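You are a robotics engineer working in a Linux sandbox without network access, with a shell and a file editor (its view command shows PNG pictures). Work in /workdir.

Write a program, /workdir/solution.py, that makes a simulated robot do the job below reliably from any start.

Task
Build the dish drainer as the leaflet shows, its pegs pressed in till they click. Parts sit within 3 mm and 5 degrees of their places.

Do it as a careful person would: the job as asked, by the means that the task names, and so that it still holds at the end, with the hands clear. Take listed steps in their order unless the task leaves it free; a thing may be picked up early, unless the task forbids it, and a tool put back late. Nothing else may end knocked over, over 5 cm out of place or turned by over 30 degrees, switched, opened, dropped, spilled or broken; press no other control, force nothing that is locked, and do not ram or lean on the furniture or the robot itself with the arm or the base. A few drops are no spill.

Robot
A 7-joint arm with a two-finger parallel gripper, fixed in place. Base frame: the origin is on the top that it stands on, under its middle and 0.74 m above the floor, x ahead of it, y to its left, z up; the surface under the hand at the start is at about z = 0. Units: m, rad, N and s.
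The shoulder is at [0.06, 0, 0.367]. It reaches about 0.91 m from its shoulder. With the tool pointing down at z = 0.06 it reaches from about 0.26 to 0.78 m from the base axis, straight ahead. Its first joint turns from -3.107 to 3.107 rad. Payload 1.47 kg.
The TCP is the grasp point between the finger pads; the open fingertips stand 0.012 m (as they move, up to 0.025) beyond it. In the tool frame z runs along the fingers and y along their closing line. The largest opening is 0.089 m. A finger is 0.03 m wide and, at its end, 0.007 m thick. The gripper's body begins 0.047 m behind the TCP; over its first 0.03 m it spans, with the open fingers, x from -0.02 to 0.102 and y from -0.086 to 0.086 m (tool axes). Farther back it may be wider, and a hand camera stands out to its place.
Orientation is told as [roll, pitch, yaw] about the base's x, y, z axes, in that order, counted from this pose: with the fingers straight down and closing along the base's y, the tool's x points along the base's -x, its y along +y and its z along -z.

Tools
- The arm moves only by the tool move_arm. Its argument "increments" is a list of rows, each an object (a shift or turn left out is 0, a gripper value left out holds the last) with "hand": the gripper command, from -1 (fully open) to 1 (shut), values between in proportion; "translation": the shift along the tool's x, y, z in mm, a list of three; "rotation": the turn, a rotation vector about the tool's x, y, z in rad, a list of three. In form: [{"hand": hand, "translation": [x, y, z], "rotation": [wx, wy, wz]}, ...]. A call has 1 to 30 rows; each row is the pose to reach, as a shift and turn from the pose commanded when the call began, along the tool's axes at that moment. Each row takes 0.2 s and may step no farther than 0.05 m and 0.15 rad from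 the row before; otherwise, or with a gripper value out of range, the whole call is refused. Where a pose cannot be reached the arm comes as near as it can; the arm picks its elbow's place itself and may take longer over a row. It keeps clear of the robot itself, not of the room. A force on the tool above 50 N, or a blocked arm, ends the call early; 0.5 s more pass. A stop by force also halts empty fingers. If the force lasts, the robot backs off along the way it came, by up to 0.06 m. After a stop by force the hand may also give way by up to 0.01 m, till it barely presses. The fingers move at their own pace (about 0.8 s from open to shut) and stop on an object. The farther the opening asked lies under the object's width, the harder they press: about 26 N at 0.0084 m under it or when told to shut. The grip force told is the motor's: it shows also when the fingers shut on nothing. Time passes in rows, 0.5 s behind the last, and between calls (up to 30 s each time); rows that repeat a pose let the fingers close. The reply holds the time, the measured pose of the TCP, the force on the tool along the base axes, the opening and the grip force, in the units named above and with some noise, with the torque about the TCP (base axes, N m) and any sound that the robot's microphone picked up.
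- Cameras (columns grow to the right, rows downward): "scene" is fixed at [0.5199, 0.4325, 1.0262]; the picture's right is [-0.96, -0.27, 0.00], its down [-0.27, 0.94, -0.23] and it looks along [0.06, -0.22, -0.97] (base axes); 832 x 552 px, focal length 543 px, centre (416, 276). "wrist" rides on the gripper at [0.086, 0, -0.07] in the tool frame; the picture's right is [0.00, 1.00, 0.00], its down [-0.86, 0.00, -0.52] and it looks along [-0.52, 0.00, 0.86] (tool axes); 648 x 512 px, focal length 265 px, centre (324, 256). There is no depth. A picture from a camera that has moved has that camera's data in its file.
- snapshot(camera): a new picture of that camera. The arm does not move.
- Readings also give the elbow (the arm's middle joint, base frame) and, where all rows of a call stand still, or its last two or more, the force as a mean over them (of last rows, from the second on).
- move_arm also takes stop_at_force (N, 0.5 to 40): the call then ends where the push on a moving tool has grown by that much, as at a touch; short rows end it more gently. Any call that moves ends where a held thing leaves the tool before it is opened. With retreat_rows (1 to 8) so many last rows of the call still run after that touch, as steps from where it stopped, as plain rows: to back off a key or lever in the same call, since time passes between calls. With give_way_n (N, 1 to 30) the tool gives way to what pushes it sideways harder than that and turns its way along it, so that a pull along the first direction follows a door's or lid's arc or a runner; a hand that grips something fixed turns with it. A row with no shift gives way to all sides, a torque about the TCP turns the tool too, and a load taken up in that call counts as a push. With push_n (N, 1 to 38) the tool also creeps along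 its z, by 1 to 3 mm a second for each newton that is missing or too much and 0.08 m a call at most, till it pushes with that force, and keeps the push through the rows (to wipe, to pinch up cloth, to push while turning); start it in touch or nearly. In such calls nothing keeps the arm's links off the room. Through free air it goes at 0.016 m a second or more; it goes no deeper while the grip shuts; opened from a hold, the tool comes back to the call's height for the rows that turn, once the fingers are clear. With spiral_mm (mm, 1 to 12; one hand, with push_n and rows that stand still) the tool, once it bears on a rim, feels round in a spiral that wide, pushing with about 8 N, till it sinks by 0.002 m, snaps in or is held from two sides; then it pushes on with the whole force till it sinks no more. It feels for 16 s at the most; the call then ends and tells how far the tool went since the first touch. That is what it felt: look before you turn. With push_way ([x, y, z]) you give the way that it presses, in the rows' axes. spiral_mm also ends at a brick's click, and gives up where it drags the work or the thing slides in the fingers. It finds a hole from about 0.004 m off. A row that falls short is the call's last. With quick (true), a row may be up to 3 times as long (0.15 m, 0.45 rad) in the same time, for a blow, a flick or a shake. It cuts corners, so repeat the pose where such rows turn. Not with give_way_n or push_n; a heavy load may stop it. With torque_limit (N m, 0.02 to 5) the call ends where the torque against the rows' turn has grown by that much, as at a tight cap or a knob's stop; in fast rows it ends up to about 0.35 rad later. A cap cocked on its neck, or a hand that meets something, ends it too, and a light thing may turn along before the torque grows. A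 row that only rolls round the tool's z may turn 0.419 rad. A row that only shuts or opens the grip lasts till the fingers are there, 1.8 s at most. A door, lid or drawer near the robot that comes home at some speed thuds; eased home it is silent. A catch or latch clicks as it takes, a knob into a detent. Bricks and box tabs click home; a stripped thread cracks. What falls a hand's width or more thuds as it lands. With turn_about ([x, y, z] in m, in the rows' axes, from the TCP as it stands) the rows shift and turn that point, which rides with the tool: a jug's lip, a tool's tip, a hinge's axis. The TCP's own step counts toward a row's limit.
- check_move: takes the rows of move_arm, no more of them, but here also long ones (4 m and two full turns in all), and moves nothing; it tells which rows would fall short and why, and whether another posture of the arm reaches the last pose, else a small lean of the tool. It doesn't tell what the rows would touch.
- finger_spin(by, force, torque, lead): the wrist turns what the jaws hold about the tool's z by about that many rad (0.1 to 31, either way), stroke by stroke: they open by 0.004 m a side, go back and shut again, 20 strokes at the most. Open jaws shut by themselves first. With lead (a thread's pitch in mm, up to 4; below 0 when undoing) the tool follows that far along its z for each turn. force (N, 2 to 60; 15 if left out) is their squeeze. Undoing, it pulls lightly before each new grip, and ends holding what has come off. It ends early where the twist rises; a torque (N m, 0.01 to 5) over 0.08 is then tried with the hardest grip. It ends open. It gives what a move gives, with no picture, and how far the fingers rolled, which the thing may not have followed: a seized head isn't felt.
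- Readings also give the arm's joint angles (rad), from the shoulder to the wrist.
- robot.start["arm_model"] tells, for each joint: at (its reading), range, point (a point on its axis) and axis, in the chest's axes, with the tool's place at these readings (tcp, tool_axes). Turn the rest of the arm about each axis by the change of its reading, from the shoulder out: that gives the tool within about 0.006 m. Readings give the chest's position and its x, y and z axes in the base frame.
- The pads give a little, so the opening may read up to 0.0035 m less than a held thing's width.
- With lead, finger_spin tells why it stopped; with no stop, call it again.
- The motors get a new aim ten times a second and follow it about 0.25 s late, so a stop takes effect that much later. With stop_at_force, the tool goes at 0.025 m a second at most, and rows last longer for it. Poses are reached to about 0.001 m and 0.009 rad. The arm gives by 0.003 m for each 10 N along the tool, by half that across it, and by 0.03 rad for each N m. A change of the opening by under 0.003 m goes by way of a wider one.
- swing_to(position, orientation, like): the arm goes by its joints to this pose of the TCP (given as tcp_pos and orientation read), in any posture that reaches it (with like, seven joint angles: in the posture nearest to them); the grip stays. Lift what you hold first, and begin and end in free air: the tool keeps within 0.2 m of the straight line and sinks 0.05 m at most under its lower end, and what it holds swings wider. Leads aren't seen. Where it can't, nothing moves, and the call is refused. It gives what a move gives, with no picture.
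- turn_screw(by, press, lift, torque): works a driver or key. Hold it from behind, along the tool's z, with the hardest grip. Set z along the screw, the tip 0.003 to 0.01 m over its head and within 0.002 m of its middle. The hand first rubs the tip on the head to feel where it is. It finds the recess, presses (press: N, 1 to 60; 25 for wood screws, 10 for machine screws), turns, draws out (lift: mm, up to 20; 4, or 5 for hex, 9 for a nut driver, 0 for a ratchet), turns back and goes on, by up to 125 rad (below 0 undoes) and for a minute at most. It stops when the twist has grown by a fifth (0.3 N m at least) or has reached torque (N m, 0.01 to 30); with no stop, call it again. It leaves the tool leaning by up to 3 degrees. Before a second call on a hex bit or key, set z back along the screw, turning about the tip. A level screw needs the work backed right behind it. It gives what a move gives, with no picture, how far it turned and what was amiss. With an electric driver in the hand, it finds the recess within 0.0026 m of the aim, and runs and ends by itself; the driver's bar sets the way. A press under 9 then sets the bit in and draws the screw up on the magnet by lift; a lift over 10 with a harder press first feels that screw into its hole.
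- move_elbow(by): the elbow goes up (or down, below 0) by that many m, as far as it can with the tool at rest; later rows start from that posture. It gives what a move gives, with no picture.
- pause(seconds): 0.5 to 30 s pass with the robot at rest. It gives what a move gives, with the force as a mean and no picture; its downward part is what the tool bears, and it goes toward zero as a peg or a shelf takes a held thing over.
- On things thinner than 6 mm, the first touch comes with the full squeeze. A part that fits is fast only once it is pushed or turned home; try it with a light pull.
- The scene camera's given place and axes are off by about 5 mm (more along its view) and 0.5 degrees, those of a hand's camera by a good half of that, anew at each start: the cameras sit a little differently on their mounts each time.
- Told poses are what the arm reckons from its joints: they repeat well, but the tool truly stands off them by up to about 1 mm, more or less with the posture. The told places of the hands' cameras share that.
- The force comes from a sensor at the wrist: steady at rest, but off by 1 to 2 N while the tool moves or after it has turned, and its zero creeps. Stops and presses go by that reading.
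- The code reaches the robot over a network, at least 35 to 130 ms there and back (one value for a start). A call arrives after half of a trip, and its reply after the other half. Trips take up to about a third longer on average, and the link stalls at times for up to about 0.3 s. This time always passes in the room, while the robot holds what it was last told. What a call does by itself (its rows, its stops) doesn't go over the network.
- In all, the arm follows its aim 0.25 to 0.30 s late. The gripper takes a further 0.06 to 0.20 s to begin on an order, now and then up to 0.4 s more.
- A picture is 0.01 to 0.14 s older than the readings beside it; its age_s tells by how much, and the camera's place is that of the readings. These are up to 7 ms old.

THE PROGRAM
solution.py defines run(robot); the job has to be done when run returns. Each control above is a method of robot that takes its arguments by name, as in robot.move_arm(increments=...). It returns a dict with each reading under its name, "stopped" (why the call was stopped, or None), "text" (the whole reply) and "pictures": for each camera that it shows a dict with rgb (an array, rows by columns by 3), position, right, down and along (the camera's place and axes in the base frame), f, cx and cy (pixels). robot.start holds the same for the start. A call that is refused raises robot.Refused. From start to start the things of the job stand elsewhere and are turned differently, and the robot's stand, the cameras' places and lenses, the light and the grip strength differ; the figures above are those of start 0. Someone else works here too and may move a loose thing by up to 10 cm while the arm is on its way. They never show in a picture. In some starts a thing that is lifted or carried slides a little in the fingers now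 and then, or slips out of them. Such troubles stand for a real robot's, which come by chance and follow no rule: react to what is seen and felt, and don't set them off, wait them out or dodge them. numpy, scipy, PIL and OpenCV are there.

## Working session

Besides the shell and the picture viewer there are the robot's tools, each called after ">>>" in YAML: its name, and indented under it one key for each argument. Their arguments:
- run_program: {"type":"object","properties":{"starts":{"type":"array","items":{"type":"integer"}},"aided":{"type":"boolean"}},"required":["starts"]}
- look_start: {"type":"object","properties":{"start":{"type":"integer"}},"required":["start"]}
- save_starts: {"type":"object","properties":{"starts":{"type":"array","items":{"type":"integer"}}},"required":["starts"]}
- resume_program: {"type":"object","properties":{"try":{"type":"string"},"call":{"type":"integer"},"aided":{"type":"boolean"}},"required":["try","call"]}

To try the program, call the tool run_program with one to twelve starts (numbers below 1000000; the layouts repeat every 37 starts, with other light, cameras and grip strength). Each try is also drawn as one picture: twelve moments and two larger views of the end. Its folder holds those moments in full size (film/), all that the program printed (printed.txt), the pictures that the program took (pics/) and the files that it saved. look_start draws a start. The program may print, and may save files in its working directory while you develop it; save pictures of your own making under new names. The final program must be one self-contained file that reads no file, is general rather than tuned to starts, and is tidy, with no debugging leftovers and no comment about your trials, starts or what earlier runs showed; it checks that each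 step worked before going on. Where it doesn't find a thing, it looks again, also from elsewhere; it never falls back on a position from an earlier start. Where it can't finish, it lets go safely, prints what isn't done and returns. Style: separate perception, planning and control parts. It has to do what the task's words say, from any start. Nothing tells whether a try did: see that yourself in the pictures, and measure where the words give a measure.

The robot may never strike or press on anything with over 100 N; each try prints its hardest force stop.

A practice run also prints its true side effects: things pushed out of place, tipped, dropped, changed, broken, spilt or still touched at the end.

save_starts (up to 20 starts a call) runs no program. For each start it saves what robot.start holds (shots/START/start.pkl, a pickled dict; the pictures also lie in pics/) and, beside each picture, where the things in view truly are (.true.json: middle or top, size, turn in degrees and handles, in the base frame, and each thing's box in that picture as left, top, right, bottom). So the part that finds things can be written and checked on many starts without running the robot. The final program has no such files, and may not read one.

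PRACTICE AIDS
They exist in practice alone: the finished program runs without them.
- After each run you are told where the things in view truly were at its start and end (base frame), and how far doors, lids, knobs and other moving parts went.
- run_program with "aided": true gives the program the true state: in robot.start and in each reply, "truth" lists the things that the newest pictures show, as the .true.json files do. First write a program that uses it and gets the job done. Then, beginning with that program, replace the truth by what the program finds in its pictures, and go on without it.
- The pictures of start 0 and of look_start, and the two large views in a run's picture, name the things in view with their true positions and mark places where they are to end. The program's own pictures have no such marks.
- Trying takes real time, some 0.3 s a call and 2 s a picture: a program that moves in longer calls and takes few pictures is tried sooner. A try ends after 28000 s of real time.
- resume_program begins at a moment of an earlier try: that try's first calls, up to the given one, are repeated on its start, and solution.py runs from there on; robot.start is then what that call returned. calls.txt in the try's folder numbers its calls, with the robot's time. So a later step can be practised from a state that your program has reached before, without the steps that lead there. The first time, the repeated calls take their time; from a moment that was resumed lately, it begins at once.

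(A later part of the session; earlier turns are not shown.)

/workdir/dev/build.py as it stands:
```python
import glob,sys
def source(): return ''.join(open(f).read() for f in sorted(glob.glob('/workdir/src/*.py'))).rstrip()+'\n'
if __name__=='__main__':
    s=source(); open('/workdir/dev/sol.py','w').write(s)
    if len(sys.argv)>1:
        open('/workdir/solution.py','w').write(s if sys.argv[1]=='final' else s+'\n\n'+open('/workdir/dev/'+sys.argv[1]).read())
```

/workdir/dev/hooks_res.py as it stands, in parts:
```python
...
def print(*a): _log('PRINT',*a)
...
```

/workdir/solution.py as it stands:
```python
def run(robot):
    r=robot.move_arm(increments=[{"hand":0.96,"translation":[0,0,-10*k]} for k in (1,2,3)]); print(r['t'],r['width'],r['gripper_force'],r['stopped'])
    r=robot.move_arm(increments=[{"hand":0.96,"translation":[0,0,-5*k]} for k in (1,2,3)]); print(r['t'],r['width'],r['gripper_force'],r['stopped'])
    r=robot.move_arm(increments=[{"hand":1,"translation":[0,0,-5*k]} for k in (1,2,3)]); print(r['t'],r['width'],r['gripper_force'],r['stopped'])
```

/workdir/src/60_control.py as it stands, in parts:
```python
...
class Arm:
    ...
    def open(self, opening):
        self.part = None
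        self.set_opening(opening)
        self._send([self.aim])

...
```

```bash
cd /workdir/dev && ./py build.py final && wc -l /workdir/solution.py && ls /workdir /workdir/src /workdir/dev && sed -n 1,330p /workdir/solution.py
```

```text
2010 /workdir/solution.py
/workdir:
dev
pics
runs
shots
solution.py
src
start0

/workdir/dev:
__pycache__
bm.py
build.py
dv.py
exp1.py
exp2.py
f.sh
hooks.py
hooks_inj.py
hooks_res.py
hooks_stop.py
inject.py
kin.py
lib0.py
mk.sh
mkres.py
mkstop.sh
mont.py
pl.py
py
slips.py
sm.py
sol.py
t.py
t1.py
t_find.py
t_hand.py
vis.py

/workdir/src:
00_head.py
10_kit.py
15_hand.py
20_vision.py
25_search.py
28_scene.py
40_plan.py
60_control.py
80_job.py
"""Builds the dish drainer: rails on their studs, fins in the slots, pot in its ring, pegs clicked home.

The file has five parts: geometry, the kit (shapes and seats of the parts), perception (fits
those shapes to pictures of the wrist camera), planning (grasps and paths) and control.
"""
import contextlib
import functools
import heapq
import itertools
import math

import cv2
import numpy as np
from scipy.spatial.transform import Rotation

# ======================================================================================
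# Geometry: poses are 4 x 4 matrices, lengths are in m
# ======================================================================================

MM = 0.001
DEG = math.pi / 180
X, Y, Z = np.eye(3)
FINGERS_DOWN = np.diag([-1.0, 1.0, -1.0])


def unit(v):
    return v / np.maximum(np.linalg.norm(v, axis=-1, keepdims=True), 1e-12)


def turn(rotvec):
    return Rotation.from_rotvec(rotvec).as_matrix()


def rotvec_of(rotation):
    return Rotation.from_matrix(rotation).as_rotvec()


def turn_between(a, b):
    """The smallest rotation that takes direction a to direction b."""
    axis = np.cross(a, b)
    return turn(unit(axis) * math.atan2(np.linalg.norm(axis), np.dot(a, b)))


def angle_between(a, b):
    return math.atan2(np.linalg.norm(np.cross(a, b)), np.dot(a, b))


def frame(position=(0, 0, 0), rotation=np.eye(3)):
    pose = np.eye(4)
    pose[:3, :3], pose[:3, 3] = rotation, position
    return pose


def squared_up(pose):
    """The pose with the rounding errors taken out of its rotation."""
    return frame(pose[:3, 3], Rotation.from_matrix(pose[:3, :3]).as_matrix())


def inverse(pose):
    return frame(-pose[:3, :3].T @ pose[:3, 3], pose[:3, :3].T)


def apply(pose, points):
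    return np.asarray(points) @ pose[:3, :3].T + pose[:3, 3]


def shifted(pose, offset):
    return frame(pose[:3, 3] + offset, pose[:3, :3])


def turned(pose, rotation, pivot):
    return frame(pivot + rotation @ (pose[:3, 3] - pivot), rotation @ pose[:3, :3])


def box(x, y, z):
    """A box as its lower and upper corner, from three ranges in mm."""
    return np.sort(np.array([x, y, z], float), axis=1).T * MM


def box_distance(boxes, points):
    """Signed distance of each point from the nearest box."""
    out = np.maximum(boxes[:, None, 0] - points, points - boxes[:, None, 1])
    return (np.linalg.norm(np.maximum(out, 0), axis=2) + np.minimum(out.max(axis=2), 0)).min(axis=0)


def box_corners(boxes):
    return np.array([corner for low, high in boxes for corner in itertools.product(*zip(low, high))])


def box_skin(boxes, spacing):
    """Points on the surfaces of boxes."""
    skins = []
    for low, high in boxes:
        counts = np.ceil((high - low) / spacing).astype(int)
        index = np.indices(counts + 1).reshape(3, -1).T
        index = index[((index == 0) | (index == counts)).any(axis=1)]
        skins.append(low + index / counts * (high - low))
    return np.concatenate(skins)


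def boxes_block(boxes, eye, points, shrink):
    """Tells for each point whether a box, made smaller by shrink, stands between it and the eye."""
    span = points - eye
    span = np.where(np.abs(span) < 1e-9, 1e-9, span)
    low = (boxes[:, None, 0] + shrink - eye) / span
    high = (boxes[:, None, 1] - shrink - eye) / span
    enter, leave = np.minimum(low, high).max(axis=2), np.maximum(low, high).min(axis=2)
    return ((enter < leave) & (enter < 1) & (leave > 0)).any(axis=0)


# ======================================================================================
# The kit: shapes (given in mm, z up as assembled) and where each part belongs on the base
# ======================================================================================

EDGE_SPACING = 4.0


def edge_rows(points, along, face_a, face_b, radius=0.0):
    """Edge samples: place, direction, the normals of the two faces, radius of a round side."""
    columns = [np.broadcast_to(c, points.shape) for c in (points * MM, along, face_a, face_b)]
    return np.column_stack(columns + [np.full(len(points), radius * MM)])


def line_edge(start, end, face_a, face_b, radius=0.0):
    start, end = np.array(start, float), np.array(end, float)
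    count = round(np.linalg.norm(end - start) / EDGE_SPACING)
    share = (np.arange(count)[:, None] + 0.5) / max(count, 1)
    return edge_rows(start + share * (end - start), unit(end - start), face_a, face_b, radius)


def circle_edge(x, y, z, radius, face=Z, wall=False):
    """A circle on a face; with wall it also shows from the side, as the rim of a cylinder."""
    count = max(12, round(2 * math.pi * radius / EDGE_SPACING))
    angles = np.arange(count) * 2 * math.pi / count
    out = np.column_stack([np.cos(angles), np.sin(angles), np.zeros(count)])
    return edge_rows(np.array([x, y, z]) + radius * out, np.cross(Z, out), face, out if wall else face)


def round_sides(x, y, low, high, radius):
    """The two outlines of an upright cylinder, which move round it with the eye."""
    return np.vstack([line_edge((x, y, low), (x, y, high), 0 * Z, 0 * Z, r) for r in (radius, -radius)])


def prism_edges(outline, u, v, low, high):
    """Edges of an anticlockwise outline in the plane (u, v), drawn out along u x v."""
    w = np.cross(u, v)
    corners = np.array(outline, float) @ np.array([u, v])
    ahead = np.roll(corners, -1, axis=0)
    walls = np.cross(unit(ahead - corners), w)
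    rows = []
    for i, (start, end) in enumerate(zip(corners, ahead)):
        rows += [line_edge(start + h * w, end + h * w, side * w, walls[i]) for h, side in ((low, -1), (high, 1))]
        if np.cross(walls[i - 1], walls[i]) @ w > 0.5:
            rows.append(line_edge(start + low * w, start + high * w, walls[i - 1], walls[i]))
    return np.vstack(rows)


def arc(x, y, radius, first, last):
    steps = max(2, round(radius * abs(last - first) * DEG / EDGE_SPACING))
    return [(x + radius * math.cos(a), y + radius * math.sin(a)) for a in np.linspace(first, last, steps + 1) * DEG]


def round_boxes(x, y, low, high, radius):
    """Three crossed boxes that fill a cylinder."""
    return [box((x - a * radius, x + a * radius), (y - b * radius, y + b * radius), (low, high))
            for a, b in ((0.96, 0.3), (0.71, 0.71), (0.3, 0.96))]


class Shape:
    """What a thing looks like (edges, coloured spots) and what room it takes (boxes).

    The first spot is the one that searches go by; rests are the ways in which it can lie;
    small boxes can be bumped into but hide nothing.
    """

    def __init__(self, name, boxes, edges=(), spots=(), symmetry=1, rests=(), small=()):
        self.name, self.symmetry = name, symmetry
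        self.boxes = np.array(boxes)
        self.skin = box_skin([*boxes, *small], 5 * MM)
        self.bounds = np.array([[self.skin.min(axis=0), self.skin.max(axis=0)]])
        self.middle = self.bounds[0].mean(axis=0)
        self.edges = np.vstack(edges) if len(edges) else None
        self.spots = np.array([spot[1:] for spot in spots], float).reshape(-1, 3) * MM
        self.colours = np.array([spot[0] for spot in spots], int)
        self.rests = [turn(rotvec) for rotvec in rests]


TEAL, WOOD, WHITE = range(3)
ROUND = 0
UPRIGHT = 0 * Z

BOARD_THICKNESS = 8 * MM
BOARD_SPAN = (-115 * MM, 165 * MM)
BASE_THICKNESS = 15
SOCKETS = [(x, 74) for x in (116, 58, 0, -58, -116)]
SOCKET_HEIGHT = 16
RING = (-110, -40)
RING_HEIGHT = 10
RAIL_ROWS = (-71, 9)
RAIL_MIDDLE = 40
STUD_OFFSET = 92
STUD_HEIGHT = 12
SLOTS = (-68, -34, 0, 34, 68)
SLOT_FLOOR = 12


def base_shape():
    outline = [point for quarter, (x, y) in enumerate(((1, 1), (-1, 1), (-1, -1), (1, -1)))
               for point in arc(148.6 * x, 98.7 * y, 3, 90 * quarter, 90 * quarter + 90)]
    edges = [prism_edges(outline, X, Y, -BASE_THICKNESS, -1.2), circle_edge(*RING, RING_HEIGHT, 33.9),
             circle_edge(*RING, RING_HEIGHT - 2, 29.6)]
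    boxes = [box((-152, 152), (-102, 102), (-BASE_THICKNESS, -0.6))]
    for x, y in SOCKETS:
        edges += [circle_edge(x, y, SOCKET_HEIGHT, 11.9), circle_edge(x, y, SOCKET_HEIGHT - 1.3, 7.3)]
        boxes += round_boxes(x, y, -2, SOCKET_HEIGHT - 1.3, 12)
    small = [box((x - 3, x + 3), (y - 3, y + 3), (0, RING_HEIGHT)) for x, y in arc(*RING, 32, 0, 360)[::2]]
    small += [box((x - 4, x + 4), (y - 4, y + 4), (0, STUD_HEIGHT)) for y in RAIL_ROWS
              for x in (RAIL_MIDDLE - STUD_OFFSET, RAIL_MIDDLE + STUD_OFFSET)]
    spots = [(WHITE, x, y, 0) for x in (0, -70, 70, -140, 140) for y in (0, -45, 45, -93, 95)]
    return Shape("base", boxes, edges, spots, rests=[UPRIGHT], small=small)


def rail_shape():
    outline = [(-104, 0), (104, 0), (104, 12), (82.8, 12), (82.8, 28)]
    for x in SLOTS[::-1]:
        outline += [(x + 5, 28), (x + 3.2, 26.2), (x + 3.2, 12), (x - 3.2, 12), (x - 3.2, 26.2), (x - 5, 28)]
    outline += [(-82.8, 28), (-82.8, 12), (-104, 12)]
    edges = [prism_edges(outline, X, Z, -11, 11)]
    edges += [circle_edge(x, 0, z, 4.4, face) for x in (-STUD_OFFSET, STUD_OFFSET) for z, face in ((12, Z), (0, -Z))]
    walls = [-82.8] + [x + side for x in SLOTS for side in (-3.4, 3.4)] + [82.8]
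    boxes = [box((-104, 104), (-11, 11), (0, 12))] + [box(walls[i:i + 2], (-11, 11), (10, 28)) for i in range(0, 12, 2)]
    spots = [(WOOD, x, 0, 7) for x in (0, -51, 51, -100, 100)] + [(WOOD, x, 0, 21) for x in (-77, -51, -17, 17, 51, 77)]
    return Shape("rail", boxes, edges, spots, 2, [UPRIGHT, X * 90 * DEG, X * 180 * DEG])


def fin_shape():
    outline = [(-62, 0), (-28.3, 0), (-28.3, -5), (-25.3, -8), (25.3, -8), (28.3, -5), (28.3, 0), (62, 0)]
    outline += arc(46, 53.5, 16, 0, 90) + arc(-32, 39.5, 30, 90, 180)
    boxes = [box((-3, 3), span, heights) for span, heights in
             (((-62, 62), (0, 44)), ((-54, 60), (0, 60)), ((-37, 49), (0, 69.5)), ((-28, 28), (-8, 2)))]
    spots = [(TEAL, 0, y, z) for y in (0, -23, 25, -46, 51) for z in (42, 22, 60)]
    return Shape("fin", boxes, [prism_edges(outline, Y, Z, -2.9, 2.9)], spots, 1, [UPRIGHT, Y * 90 * DEG, -Y * 90 * DEG])


def pot_shape():
    edges = [circle_edge(0, 0, 95, 29, wall=True), circle_edge(0, 0, 95, 26), circle_edge(0, 0, 0, 29, -Z, wall=True),
             round_sides(0, 0, 0, 95, 29.1)]
    spots = [(TEAL, x, y, z) for x, y in ((0, 0), (22, 0), (0, 22), (-22, 0), (0, -22)) for z in (48, 15, 82)]
    return Shape("pot", round_boxes(0, 0, 0, 95, 29), edges, spots, ROUND, [UPRIGHT, X * 90 * DEG])


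def peg_shape():
    edges = [round_sides(0, 0, 2, 75, 6.9), round_sides(0, 0, 75, 88, 7.8), circle_edge(0, 0, 92, 3.9, wall=True),
             circle_edge(0, 0, 88, 7.8, wall=True), circle_edge(0, 0, 75, 7.8, -Z, wall=True), circle_edge(0, 0, 1, 6.5, -Z, wall=True)]
    spots = [(TEAL, 0, 0, z) for z in (84, 86, 88)] + [(WOOD, 0, 0, z) for z in (25, 52)]
    boxes = round_boxes(0, 0, 0, 75, 7) + round_boxes(0, 0, 75, 90, 7.8)
    return Shape("peg", boxes, edges, spots, ROUND, [UPRIGHT, X * 90 * DEG])


BASE, RAIL, FIN, POT, PEG = base_shape(), rail_shape(), fin_shape(), pot_shape(), peg_shape()


COMB_HEIGHT = 15
COMB = Shape("comb", [box((-13, 13), (side * 33, side * 51), (-9, COMB_HEIGHT)) for side in (-1, 1)])
PEG_HOLDER = Shape("peg holder", round_boxes(0, 0, 0, 14, 12))
HOLDERS = {FIN: COMB, PEG: PEG_HOLDER}
STEPS = {RAIL: 2, FIN: 5, POT: 1, PEG: 5}


class Seat:
    """A part's place in the base's frame; entry is how far above it the part first meets its guide."""

    def __init__(self, shape, place, entry, rotation=np.eye(3)):
        self.shape, self.pose, self.entry = shape, frame(np.array(place) * MM, rotation), entry * MM


SEATS = ([Seat(RAIL, (RAIL_MIDDLE, y, 0), STUD_HEIGHT) for y in RAIL_ROWS]
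         + [Seat(FIN, (RAIL_MIDDLE + x, sum(RAIL_ROWS) / 2, SLOT_FLOOR), 16) for x in SLOTS]
         + [Seat(POT, (*RING, 0), RING_HEIGHT)]
         + [Seat(PEG, (x, y, 0.5), SOCKET_HEIGHT) for x, y in SOCKETS])


def on_board(shape, x, y, rotation):
    """A place on the bare board beside the base, for a part that is turned in a given way."""
    middle, lowest = rotation @ shape.middle / MM, (shape.skin @ rotation[2]).min() / MM
    return Seat(shape, (x - middle[0], y - middle[1], -BASE_THICKNESS - lowest), 0, rotation)


def on_comb(slot, tilt, face):
    """A fin lying across a slot of the comb with its top edge towards the base, the other edge raised by tilt."""
    inward = slot[:3, 0] * -np.sign(slot[:3, 0] @ slot[:3, 3])
    top = inward * math.cos(tilt) - Z * math.sin(tilt)
    normal = face * (Z * math.cos(tilt) + inward * math.sin(tilt))
    rotation = np.column_stack([normal, np.cross(top, normal), top])
    place = slot[:3, 3] - rotation @ FIN.middle * [1, 1, 0] + Z * (COMB_HEIGHT * MM - (FIN.skin @ rotation[2]).min())
    return Seat(FIN, place / MM, 0, rotation)


# Places on the board for a part that no single grip takes to its seat, best first.
# A rail is left leaning past its balance, so that it settles on the next of its sides.
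STOPOVERS = {
    RAIL: [on_board(RAIL, x, 135, turn(X * tilt * DEG)) for tilt in (35, 130, 90) for x in (60, 140)],
    FIN: [on_board(FIN, x, 145, turn(Z * spin * DEG) @ turn(Y * roll * DEG))
          for x in (200, 140) for spin in (90, -90) for roll in (90, -90)],
    POT: [on_board(POT, 190, 138, rotation) for rotation in (np.eye(3), turn(-Y * 90 * DEG))],
    PEG: [on_board(PEG, 190, 138, turn(-Y * 90 * DEG))]}


class Body:
    """A shape at a pose in the robot's base frame."""

    def __init__(self, shape, pose):
        self.shape, self.pose = shape, pose

    @property
    def middle(self):
        return apply(self.pose, self.shape.middle)

    def skin(self):
        return apply(self.pose, self.shape.skin)

    def distance(self, points):
        return box_distance(self.shape.boxes, apply(inverse(self.pose), points))

    def hides(self, eye, points, shrink):
        back = inverse(self.pose)
        eye, points = apply(back, eye), apply(back, points)
        hidden = boxes_block(self.shape.bounds, eye, points, min(shrink, 0))
        if hidden.any():
            hidden[hidden] = boxes_block(self.shape.boxes, eye, points[hidden], shrink)
```

```bash
cd /workdir && python3 - <<'E'
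import ast,re,collections
src=open('solution.py').read()
t=ast.parse(src)
defs=[]
for n in ast.walk(t):
    if isinstance(n,(ast.FunctionDef,ast.ClassDef)): defs.append(n.name)
for n in t.body:
    if isinstance(n,ast.Assign):
        for tg in n.targets:
            for m in ast.walk(tg):
                if isinstance(m,ast.Name): defs.append(m.id)
    if isinstance(n,(ast.Import,ast.ImportFrom)):
        for a in n.names: defs.append(a.asname or a.name)
for d in defs:
    if len(re.findall(r'\b'+d+r'\b',src))<2: print('unused',d)
# attributes set never read
st=collections.Counter(); ld=collections.Counter()
for n in ast.walk(t):
    if isinstance(n,ast.Attribute):
        (st if isinstance(n.ctx,ast.Store) else ld)[n.attr]+=1
print([a for a in st if a not in ld])
# unused locals
for f in ast.walk(t):
    if isinstance(f,ast.FunctionDef):
        s=set();l=set()
        for n in ast.walk(f):
            if isinstance(n,ast.Name): (s if isinstance(n.ctx,ast.Store) else l).add(n.id)
        args=[a.arg for a in f.args.args if a.arg!='self']
        u=[x for x in list(s)+args if x not in l and x!='_']
        if u: print(f.name,u)
print(max(len(l) for l in src.splitlines()))
E
grep -n "print(\|open(\|truth\|import " solution.py; sed -n 1230,1620p solution.py
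```

```text
['index']
144
6:import contextlib
7:import functools
8:import heapq
9:import itertools
10:import math
12:import cv2
13:import numpy as np
14:from scipy.spatial.transform import Rotation
1629:    def open(self, opening):
1821:            arm.open(grasp.opening)
1891:        arm.open(grasp.release)
1933:        arm.open(min(FULL_OPENING, max(arm.opening + 10 * MM, arm.grasp.release if arm.grasp else 0)))
1995:                print(f"Looking again: {trouble}.")
2008:        print("Not done, still to be seated: " + ", ".join(f"{count} x {shape.name}" for shape, count in left.items()) + ".")
2010:        print("The drainer is built.")


@functools.lru_cache(maxsize=200)
def hand_shape(opening):
    """The boxes of the fingers, those of the rest of the hand, and the corners of them all."""
    fingers, body = np.array(finger_boxes(opening)), np.array(HOUSING + WRIST)
    return fingers, body, box_corners([*fingers, *body])


def hand_gap(pose, opening, points, far):
    fingers, body, _ = hand_shape(opening)
    return min(gap(fingers, pose, points, far), gap(body, pose, points, far + 2 * MM) - 2 * MM)


def hand_bottom(pose, opening):
    return (hand_shape(opening)[2] @ pose[2, :3]).min() + pose[2, 3]


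def lean_cost(upward):
    """What it costs to lean the tool, from the upward part of its z."""
    return (math.acos(np.clip(-upward, -1, 1)) / (22 * DEG)) ** 1.5


def tipping_path(fin, grasp, tool):
    """Tool poses that bring the lower pad to a lying fin's near edge and swing that up round the far one."""
    square = fin.pose @ grasp.hold
    upward, inward = tool[:3, 1] * np.sign(tool[2, 1]), square[:3, 2]
    normal = square[:3, 1] * np.sign(square[:3, 1] @ upward)
    edge = apply(square, Z * (fingertip_reach(grasp.width) - grasp.depth)) - normal * grasp.width / 2
    length = ((fin.skin() - edge) @ inward).max() - 8 * MM
    touch = upward * ((edge - tool[:3, 3]) @ upward + grasp.opening / 2)
    shifts = [touch + length * (inward * (1 - math.cos(a)) + normal * math.sin(a)) for a in np.arange(0, abs(grasp.cant), 3 * DEG)]
    off_middle = (edge + length * inward - tool[:3, 3]) @ upward
    return [shifted(tool, shift) for shift in shifts if shift @ upward < off_middle + 3 * MM and normal[2] > 0.3]


class Plan:
    """A part, the grasp to take it with, and the seat and turn in which to leave it."""

    def __init__(self, part, grasp, seat, goal):
        self.part, self.grasp, self.seat, self.goal = part, grasp, seat, goal


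class Drag:
    """A part, and the tool's poses while the shut fingertips press on it and draw it along."""

    def __init__(self, part, poses):
        self.part, self.poses = part, poses


class Planner:
    """Chooses grasps and paths that the arm reaches and that touch nothing."""

    HOVER = 18 * MM
    TRAVEL_GAP = 14 * MM
    CARRY_GAP = 25 * MM
    WORK_GAP = 2 * MM
    LEAST_DOWNWARD = 0.2

    def __init__(self, kinematics, scene):
        self.kinematics, self.scene = kinematics, scene
        self.shunned = []

    def strain(self, pose):
        """What a tool pose costs: for its lean, for the last joint's turn from its middle, and for
        reaching behind the board, where the leaflet leans."""
        spin = abs(self.kinematics.yaw_and_lean(pose)[0] - self.kinematics.heading(pose[:3, 3]) - math.pi)
        corners = apply(inverse(self.scene.base.pose) @ pose, hand_shape(FULL_OPENING / 2)[2])
        behind = max(0, (-0.135 - 0.7 * corners[:, 2] - corners[:, 1]).max())
        return lean_cost(pose[2, 2]) + 0.1 * spin + 2 * max(0, spin - 2.2) + behind / 0.008

    def workable(self, options, points, floor, own=None, batch=40):
        """Of (cost, tool pose, grasp, opening) options, yields the clear and reachable ones, cheapest first."""
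        options = [(cost, pose, grasp, opening) for cost, pose, grasp, opening in options
                   if min(hand_bottom(pose, grasp.width), hand_bottom(pose, opening)) > floor + 0.8 * MM]
        options.sort(key=lambda option: option[0])
        for first in range(0, len(options), batch):
            clear = []
            for cost, pose, grasp, opening in options[first:first + batch]:
                hover = backed_off(pose, grasp.depth + self.HOVER)
                room = hand_gap(pose, opening, points, 0.012)
                if room > self.WORK_GAP and hand_gap(hover, opening, points, 0.012) > self.WORK_GAP \
                        and (own is None or gap(np.array(HOUSING), pose, own, 0.01) > 6 * MM):
                    clear.append((cost + (0.012 - room) / 0.008, pose, grasp, [pose, hover, shifted(pose, 0.035 * Z)]))
            if clear:
                reached = self.kinematics.attains([pose for option in clear for pose in option[3]], points).reshape(-1, 3).all(axis=1)
                yield from (option[:3] for option in sorted(itertools.compress(clear, reached), key=lambda option: option[0]))

    def near(self, place, part):
        points = self.scene.obstacles(part)
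        return points[np.linalg.norm(points - place, axis=1) < 0.38]

    def takings(self, part, grasps):
        """Of (cost, grasp) pairs, yields the workable ways to take a part.

        Pads that are far askew may push the part away, so they aren't used at the rim of the arm's reach.
        """
        most_askew = 40 * DEG if np.linalg.norm(part.middle[:2]) > 0.85 else math.pi
        options = []
        for cost, grasp in grasps:
            tool = part.pose @ grasp.entry
            if -tool[2, 2] > self.LEAST_DOWNWARD and abs(grasp.cant) < most_askew:
                shun = sum(1.5 for other in self.shunned if np.abs(other - tool).max() < 0.02)
                options.append((cost + self.strain(tool) + shun, tool, grasp, grasp.opening))
        floor = min(self.scene.level, part.skin()[:, 2].min())
        return self.workable(options, self.near(part.middle, part), floor, part.skin())

    def can_take(self, plan):
        return any(self.takings(plan.part, [(0, plan.grasp)]))

    def pick_and_place(self, part, seat):
        """The cheapest plan to take a part to a seat with one grasp, or None."""
        if part.shape.symmetry == ROUND:
            axis = part.pose[:3, 2]
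            facing = turn(Z * math.atan2(axis[1], axis[0])) if axis[2] < 0.998 else np.eye(3)
            part.pose = nearest_twin(part.shape, part.pose, frame(rotation=turn_between(Z, axis) @ facing))
        spins = range(0, 360, 360 // part.shape.symmetry if part.shape.symmetry != ROUND else 15)
        goals = np.array([self.scene.seat_pose(seat) @ frame(rotation=turn(Z * spin * DEG)) for spin in spins])
        upward = {grasp: (goals[:, 2, :3] @ grasp.hold[:3, 2]).min() for grasp in GRASPS[part.shape]}
        grasps = [(grasp.cost + lean_cost(up), grasp) for grasp, up in upward.items() if -up > self.LEAST_DOWNWARD]
        there, found = self.near(goals[0, :3, 3], part), []
        for cost, _, grasp in itertools.islice(self.takings(part, grasps), 150):
            if found and (len(found) > 5 or cost > min(option[0] for option in found)):
                break
            options = [(self.strain(tool), tool, grasp, grasp.release) for tool in goals @ grasp.hold
                       if -tool[2, 2] > self.LEAST_DOWNWARD]
            for more, tool, _ in itertools.islice(self.workable(options, there, self.scene.level - 1 * MM), 1):
                found.append((cost + more - lean_cost(upward[grasp]), Plan(part, grasp, seat, tool @ inverse(grasp.hold))))
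        return min(found, key=lambda option: option[0])[1] if found else None

    def is_free(self, pose, part):
        """Whether no other loose part lies where this one is to go."""
        placed = Body(part.shape, pose)
        loose = [other for shape in STEPS for other in self.scene.loose_parts(shape) if other is not part]
        return all(placed.distance(other.skin()).min() > 1 * MM for other in loose)

    def place_to_put_back(self, part, grasp, hold, origin):
        """Where a held part came from, or else an empty holder that the hand gets to; None if there is none."""
        for pose in [origin] + [holder.pose for holder in self.scene.holders if holder.shape is HOLDERS.get(part.shape)]:
            options = [(0, pose @ hold, grasp, grasp.release)]
            if self.is_free(pose, part) and any(self.workable(options, self.near(pose[:3, 3], part), self.scene.table)):
                return pose
        return None

    def way_to_open_ground(self, part, spacing=10 * MM):
        """The shortest chain of level shifts that slides a part to where there is room round it and it is in easy reach."""
        points, raised = self.near(part.middle, part), shifted(part.pose, 5 * MM * Z)
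        points = points[points[:, 2] > part.skin()[:, 2].min() + 4 * MM]
        tightest = min(4 * MM, max(0.5 * MM, gap(part.shape.boxes, raised, points) - 3 * MM))
        queue, seen = [(0, [(0, 0)])], set()
        while queue and queue[0][0] < 30:
            length, way = heapq.heappop(queue)
            if way[-1] in seen:
                continue
            seen.add(way[-1])
            shifts = np.column_stack([way, np.zeros(len(way))]) * spacing
            room = gap(part.shape.boxes, shifted(raised, shifts[-1]), points)
            place = part.middle + shifts[-1]
            if room > 26 * MM and 0.3 < np.linalg.norm(place[:2]) < 0.75 and self.scene.over_board(place):
                return shifts
            for x, y in itertools.product((-1, 0, 1), repeat=2) if room > tightest else ():
                heapq.heappush(queue, (length + math.hypot(x, y), way + [(way[-1][0] + x, way[-1][1] + y)]))
        return []

    def way_along_axis(self, peg):
        """A lying peg would roll if drawn sideways, so it goes lengthwise, whichever way less stands round it."""
        points, level = self.near(peg.middle, peg), unit(peg.pose[:3, 2] * [1, 1, 0])
        points = points[points[:, 2] > peg.middle[2] - 3 * MM]
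        ways = [np.outer(np.arange(5) * 10 * MM * sign, level) for sign in (-1, 1)]
        ways = [way for way in ways if self.scene.over_board(peg.middle + way[-1])]
        return min(ways, key=lambda way: (Body(PEG, shifted(peg.pose, way[-1])).distance(points) < 8 * MM).sum(), default=[])

    def drag(self, part):
        """A way to draw a rail, or a lying fin or peg, a stretch towards open ground by pressing on its top, or None."""
        shifts = []
        if part.shape is RAIL or part.shape is FIN and abs(part.pose[2, 0]) > 0.75:
            shifts = self.way_to_open_ground(part)[:8]
        elif part.shape is PEG and abs(part.pose[2, 2]) < 0.3:
            shifts = self.way_along_axis(part)
        if len(shifts) < 2:
            return None
        skin, points, options = part.skin(), self.near(part.middle, part), []
        outward = unit((part.middle - self.kinematics.shoulder) * [1, 1, 0])
        offsets = {RAIL: [], FIN: [-0.02 * outward], PEG: [step * part.pose[:3, 2] for step in signed(0.015, 0.03)]}[part.shape]
        for offset, yaw, lean in itertools.product([0 * Z] + offsets, range(90, 271, 30), range(-10, 61, 10)):
            spot = part.middle + offset
            spot[2] = skin[np.linalg.norm((skin - spot)[:, :2], axis=1) < 12 * MM, 2].max()
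            tool = backed_off(tool_pose(spot, yaw * DEG, np.cross(outward, Z) * lean * DEG), fingertip_reach(0))
            tool = shifted(tool, (spot[2] - hand_bottom(tool, 0)) * Z)
            options.append((self.strain(tool) + np.linalg.norm(offset) / 0.02, [shifted(tool, shift) for shift in shifts]))
        for _, poses in sorted(options, key=lambda option: option[0]):
            hovers = [shifted(pose, 0.03 * Z) for pose in (poses[0], poses[-1])]
            if all(hand_gap(pose, 0, points, 0.01) > self.WORK_GAP for pose in poses) and self.kinematics.attains(poses + hovers, points).all():
                return Drag(part, poses)
        return None

    def next_plan(self, shape):
        """Takes the handiest loose part to the open seat farthest from it, or else to a stopover, or else drags it."""
        scene = self.scene
        parts = sorted(scene.loose_parts(shape), key=lambda part: np.linalg.norm(part.middle - scene.base.middle))
        for part in parts:
            seats = sorted(scene.open_seats(shape), key=lambda seat: -np.linalg.norm(scene.seat_pose(seat)[:3, 3] - part.middle))
            seats += itertools.takewhile(lambda stop: not scene.sits_in(part, stop, 12 * MM, 12 * DEG), scene.stopovers(shape))
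            for tried, seat in enumerate(seat for seat in seats if self.is_free(scene.seat_pose(seat), part)):
                if tried == 1 and not any(self.takings(part, [(grasp.cost, grasp) for grasp in GRASPS[shape]])):
                    break
                plan = self.pick_and_place(part, seat)
                if plan:
                    return plan
        for plan in filter(None, map(self.drag, parts)):
            return plan
        raise Trouble(f"no loose {shape.name} can be taken" if parts else f"a {shape.name} can't be found")

    @staticmethod
    def _clearance_test(room, wanted, *ends):
        """Tells whether there is room enough at a pose; near the given ends of a path, no more is asked than there is at them."""
        ends = [(pose[:3, 3], room(pose) - 1.5 * MM) for pose in ends]
        return lambda pose: room(pose) > min([wanted] + [at_end + wanted * np.linalg.norm((pose[:3, 3] - end)[:2]) / 0.09
                                                         for end, at_end in ends])

    def swing_route(self, start, joints, goal, opening):
        """The lowest two poses over start and goal between which the empty hand can swing by the joints."""
        kinematics, points = self.kinematics, self.scene.obstacles()
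        clear = self._clearance_test(lambda pose: min(hand_gap(pose, opening, points, 0.02), hand_bottom(pose, opening) - self.scene.level),
                                     self.TRAVEL_GAP, start, goal)
        for height in np.arange(max(start[2, 3], goal[2, 3]), 0.42, 0.012):
            first, last = (kinematics.within_reach(shifted(pose, (height - pose[2, 3]) * Z)) for pose in (start, goal))
            if all(map(clear, kinematics.along([start, first]) + kinematics.along([last, goal]))):
                path = kinematics.swing(first, joints, last)
                if all(map(clear, path)) and kinematics.solve(path[::3] + [last])[1].all():
                    return first, last
        raise Trouble("no clear path for the hand")

    def carry_route(self, start, goal, opening, part, hold):
        """Poses from over start to over goal. They keep the part low, yet with room for it to slide down in the
        fingers wherever the arm can rise that far."""
        points, grip = self.scene.obstacles(part), inverse(hold)

        def room(pose):
            lowest = min(apply(pose @ grip, part.shape.skin)[:, 2].min(), hand_bottom(pose, opening))
            return min(hand_gap(pose, opening, points, 0.03), gap(part.shape.boxes, pose @ grip, points), lowest - self.scene.level)

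        midway = tool_pose((*self.scene.base.middle[:2], goal[2, 3]), math.pi)
        demands = [(self.CARRY_GAP,), (self.CARRY_GAP, start, goal), (self.TRAVEL_GAP, start, goal)]
        for corners, demand in itertools.product(([start, goal], [start, midway, goal]), demands):
            clear = self._clearance_test(room, *demand)
            track = [start] + self.kinematics.along(corners)
            needs = np.array([next((lift for lift in np.arange(0, 0.3, 0.004) if clear(shifted(pose, lift * Z))), 0.3) for pose in track])
            apart = np.abs(np.arange(len(track))[:, None] - np.arange(len(track)))
            lifts = (needs - 0.008 * np.maximum(apart - 1, 0)).max(axis=1)
            poses = [shifted(pose, lift * Z) for pose, lift in zip(track, lifts)]
            if self.kinematics.solve(poses[1:])[1].all():
                return poses[:-1:2] + poses[-1:]
        raise Trouble(f"no clear path for the {part.shape.name}")


# ======================================================================================
# Control
# ======================================================================================


class Trouble(Exception):
    """A step didn't go as planned; the robot has to look afresh before it goes on."""


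class Arm:
    """Moves the tool through poses in the base frame, and watches for stops and lost parts.

    pose is where the tool is measured to be; aim is where it was last told to be.
    """

    def __init__(self, robot, kinematics):
        self.robot, self.kinematics = robot, kinematics
        self.reply = robot.start
        self.aim = self.pose
        self.command = self.sent = -1.0
        self.part = self.grasp = self.hold = None
        self.clicked = False

    @property
    def pose(self):
        return frame(self.reply["tcp_pos"], Rotation.from_euler("xyz", self.reply["orientation"]).as_matrix() @ FINGERS_DOWN)

    @property
    def lag(self):
        return np.linalg.norm(self.pose[:3, 3] - self.aim[:3, 3])

    @property
    def opening(self):
        return self.reply["width"]

    @property
    def widest(self):
        """The opening that the fingers have or are on their way to."""
        return max(self.opening, (1 - self.command) / 2 * FULL_OPENING)

    @property
    def orders_pending(self):
        return self.command != self.sent

    def _call(self, tool, **arguments):
        try:
            self.reply = tool(**arguments)
        except self.robot.Refused as refusal:
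            raise Trouble(f"a move was refused: {refusal}") from None
        self.clicked |= any(line.startswith("heard") and ("snap" in line or "click" in line)
                            for line in self.reply["text"].splitlines())

    def _rows(self, poses):
        back = inverse(self.aim)
        return [{"hand": self.command, "translation": ((back @ pose)[:3, 3] / MM).tolist(),
                 "rotation": rotvec_of((back @ pose)[:3, :3]).tolist()} for pose in poses]

    def _send(self, poses, **options):
        """Goes through these poses in one call; tells whether it got to their end.

        A call ends early when the held part shifts; if the pads still have it, the rest follows in another.
        """
        self._call(self.robot.move_arm, increments=self._rows(poses), **options)
        self.sent, text = self.command, self.reply["text"]
        done = not self.reply["stopped"] and "out of reach" not in text
        shifted_in_hand = "left the tool" in text
        if shifted_in_hand:
            self._call(self.robot.move_arm, increments=self._rows([self.aim] * 2))
        if "on the row's line" in text:
            way = unit(poses[-1][:3, 3] - self.aim[:3, 3])
            self.aim = shifted(self.aim, way * (way @ (self.pose[:3, 3] - self.aim[:3, 3])))
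            self.aim = self.aim if self.lag < 2.5 * MM else self.pose
        else:
            self.aim = poses[-1] if done and "push_n" not in options else self.pose
        if self.part:
            self.part.pose = self.pose @ inverse(self.hold)
            if self.opening < self.grasp.width - min(3.5 * MM, self.grasp.width / 3):
                name, self.part = self.part.shape.name, None
                raise Trouble(f"the {name} slipped out of the fingers")
            if shifted_in_hand:
                nearest = np.argmin([np.abs(pose - self.aim).max() for pose in poses])
                return self._send(poses[nearest:], **options)
        return done

    def note_grip(self):
        self.hold = inverse(self.part.pose) @ self.pose

    def set_opening(self, opening):
        self.command = float(np.clip(1 - 2 * opening / FULL_OPENING, -1, 1))

    def renew_squeeze(self):
        """Fingers that closed further on a part hold it less hard; a new order with the next move tightens them again."""
        self.set_opening(1.8 * MM)

    def follow(self, poses):
        """Goes through free air along poses that lie one row apart."""
        for first in range(0, len(poses), 30):
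            batch = poses[first:first + 30]
            if self._send(batch) and self.lag > 1.2 * MM:
                self._send(batch[-1:])
            if self.reply["stopped"] or np.linalg.norm(self.pose[:3, 3] - batch[-1][:3, 3]) > 7 * MM:
                raise Trouble("the arm fell short of its aim")

    def line(self, start, end, step=0.04):
        return self.kinematics.between(start, end, step, 0.13)

    def move(self, pose, step=0.04):
        self.follow(self.line(self.aim, pose, step))

    def settle(self, pose):
        """Goes a short way, and takes out what the first move leaves over."""
        self.move(pose, step=0.01)
        miss = (pose[:3, 3] - self.pose[:3, 3]) * [1, 1, 0]
        if np.linalg.norm(miss) > 0.7 * MM:
            self.move(shifted(self.aim, miss))

    def feel_along(self, poses, force, slack=3 * MM):
        """Goes slowly, as far as the tool can without pushing harder; tells whether it went all the way."""
        done = all(self._send(poses[first:first + 30], stop_at_force=force) for first in range(0, len(poses), 30))
        return done and self.lag < slack

    def feel(self, shift, force, slack=3 * MM):
        return self.feel_along(self.kinematics.between(self.aim, shifted(self.aim, shift), 0.005, 0.03), force, slack)

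    def relax(self):
        """Stops pushing or pulling on whatever holds the tool back."""
        self._send([self.pose])

    def feel_round(self, force, radius):
        """Bears down and feels round in a spiral for the way in."""
        self._send([self.aim] * 8, push_n=force, push_way=(-self.aim[2, :3]).tolist(), spiral_mm=radius / MM)

    def draw_along(self, poses, force):
        """Goes through poses while bearing down."""
        self._send(poses[:1] * 2 + poses + poses[-1:] * 2, push_n=force, push_way=(-self.aim[2, :3]).tolist())
```

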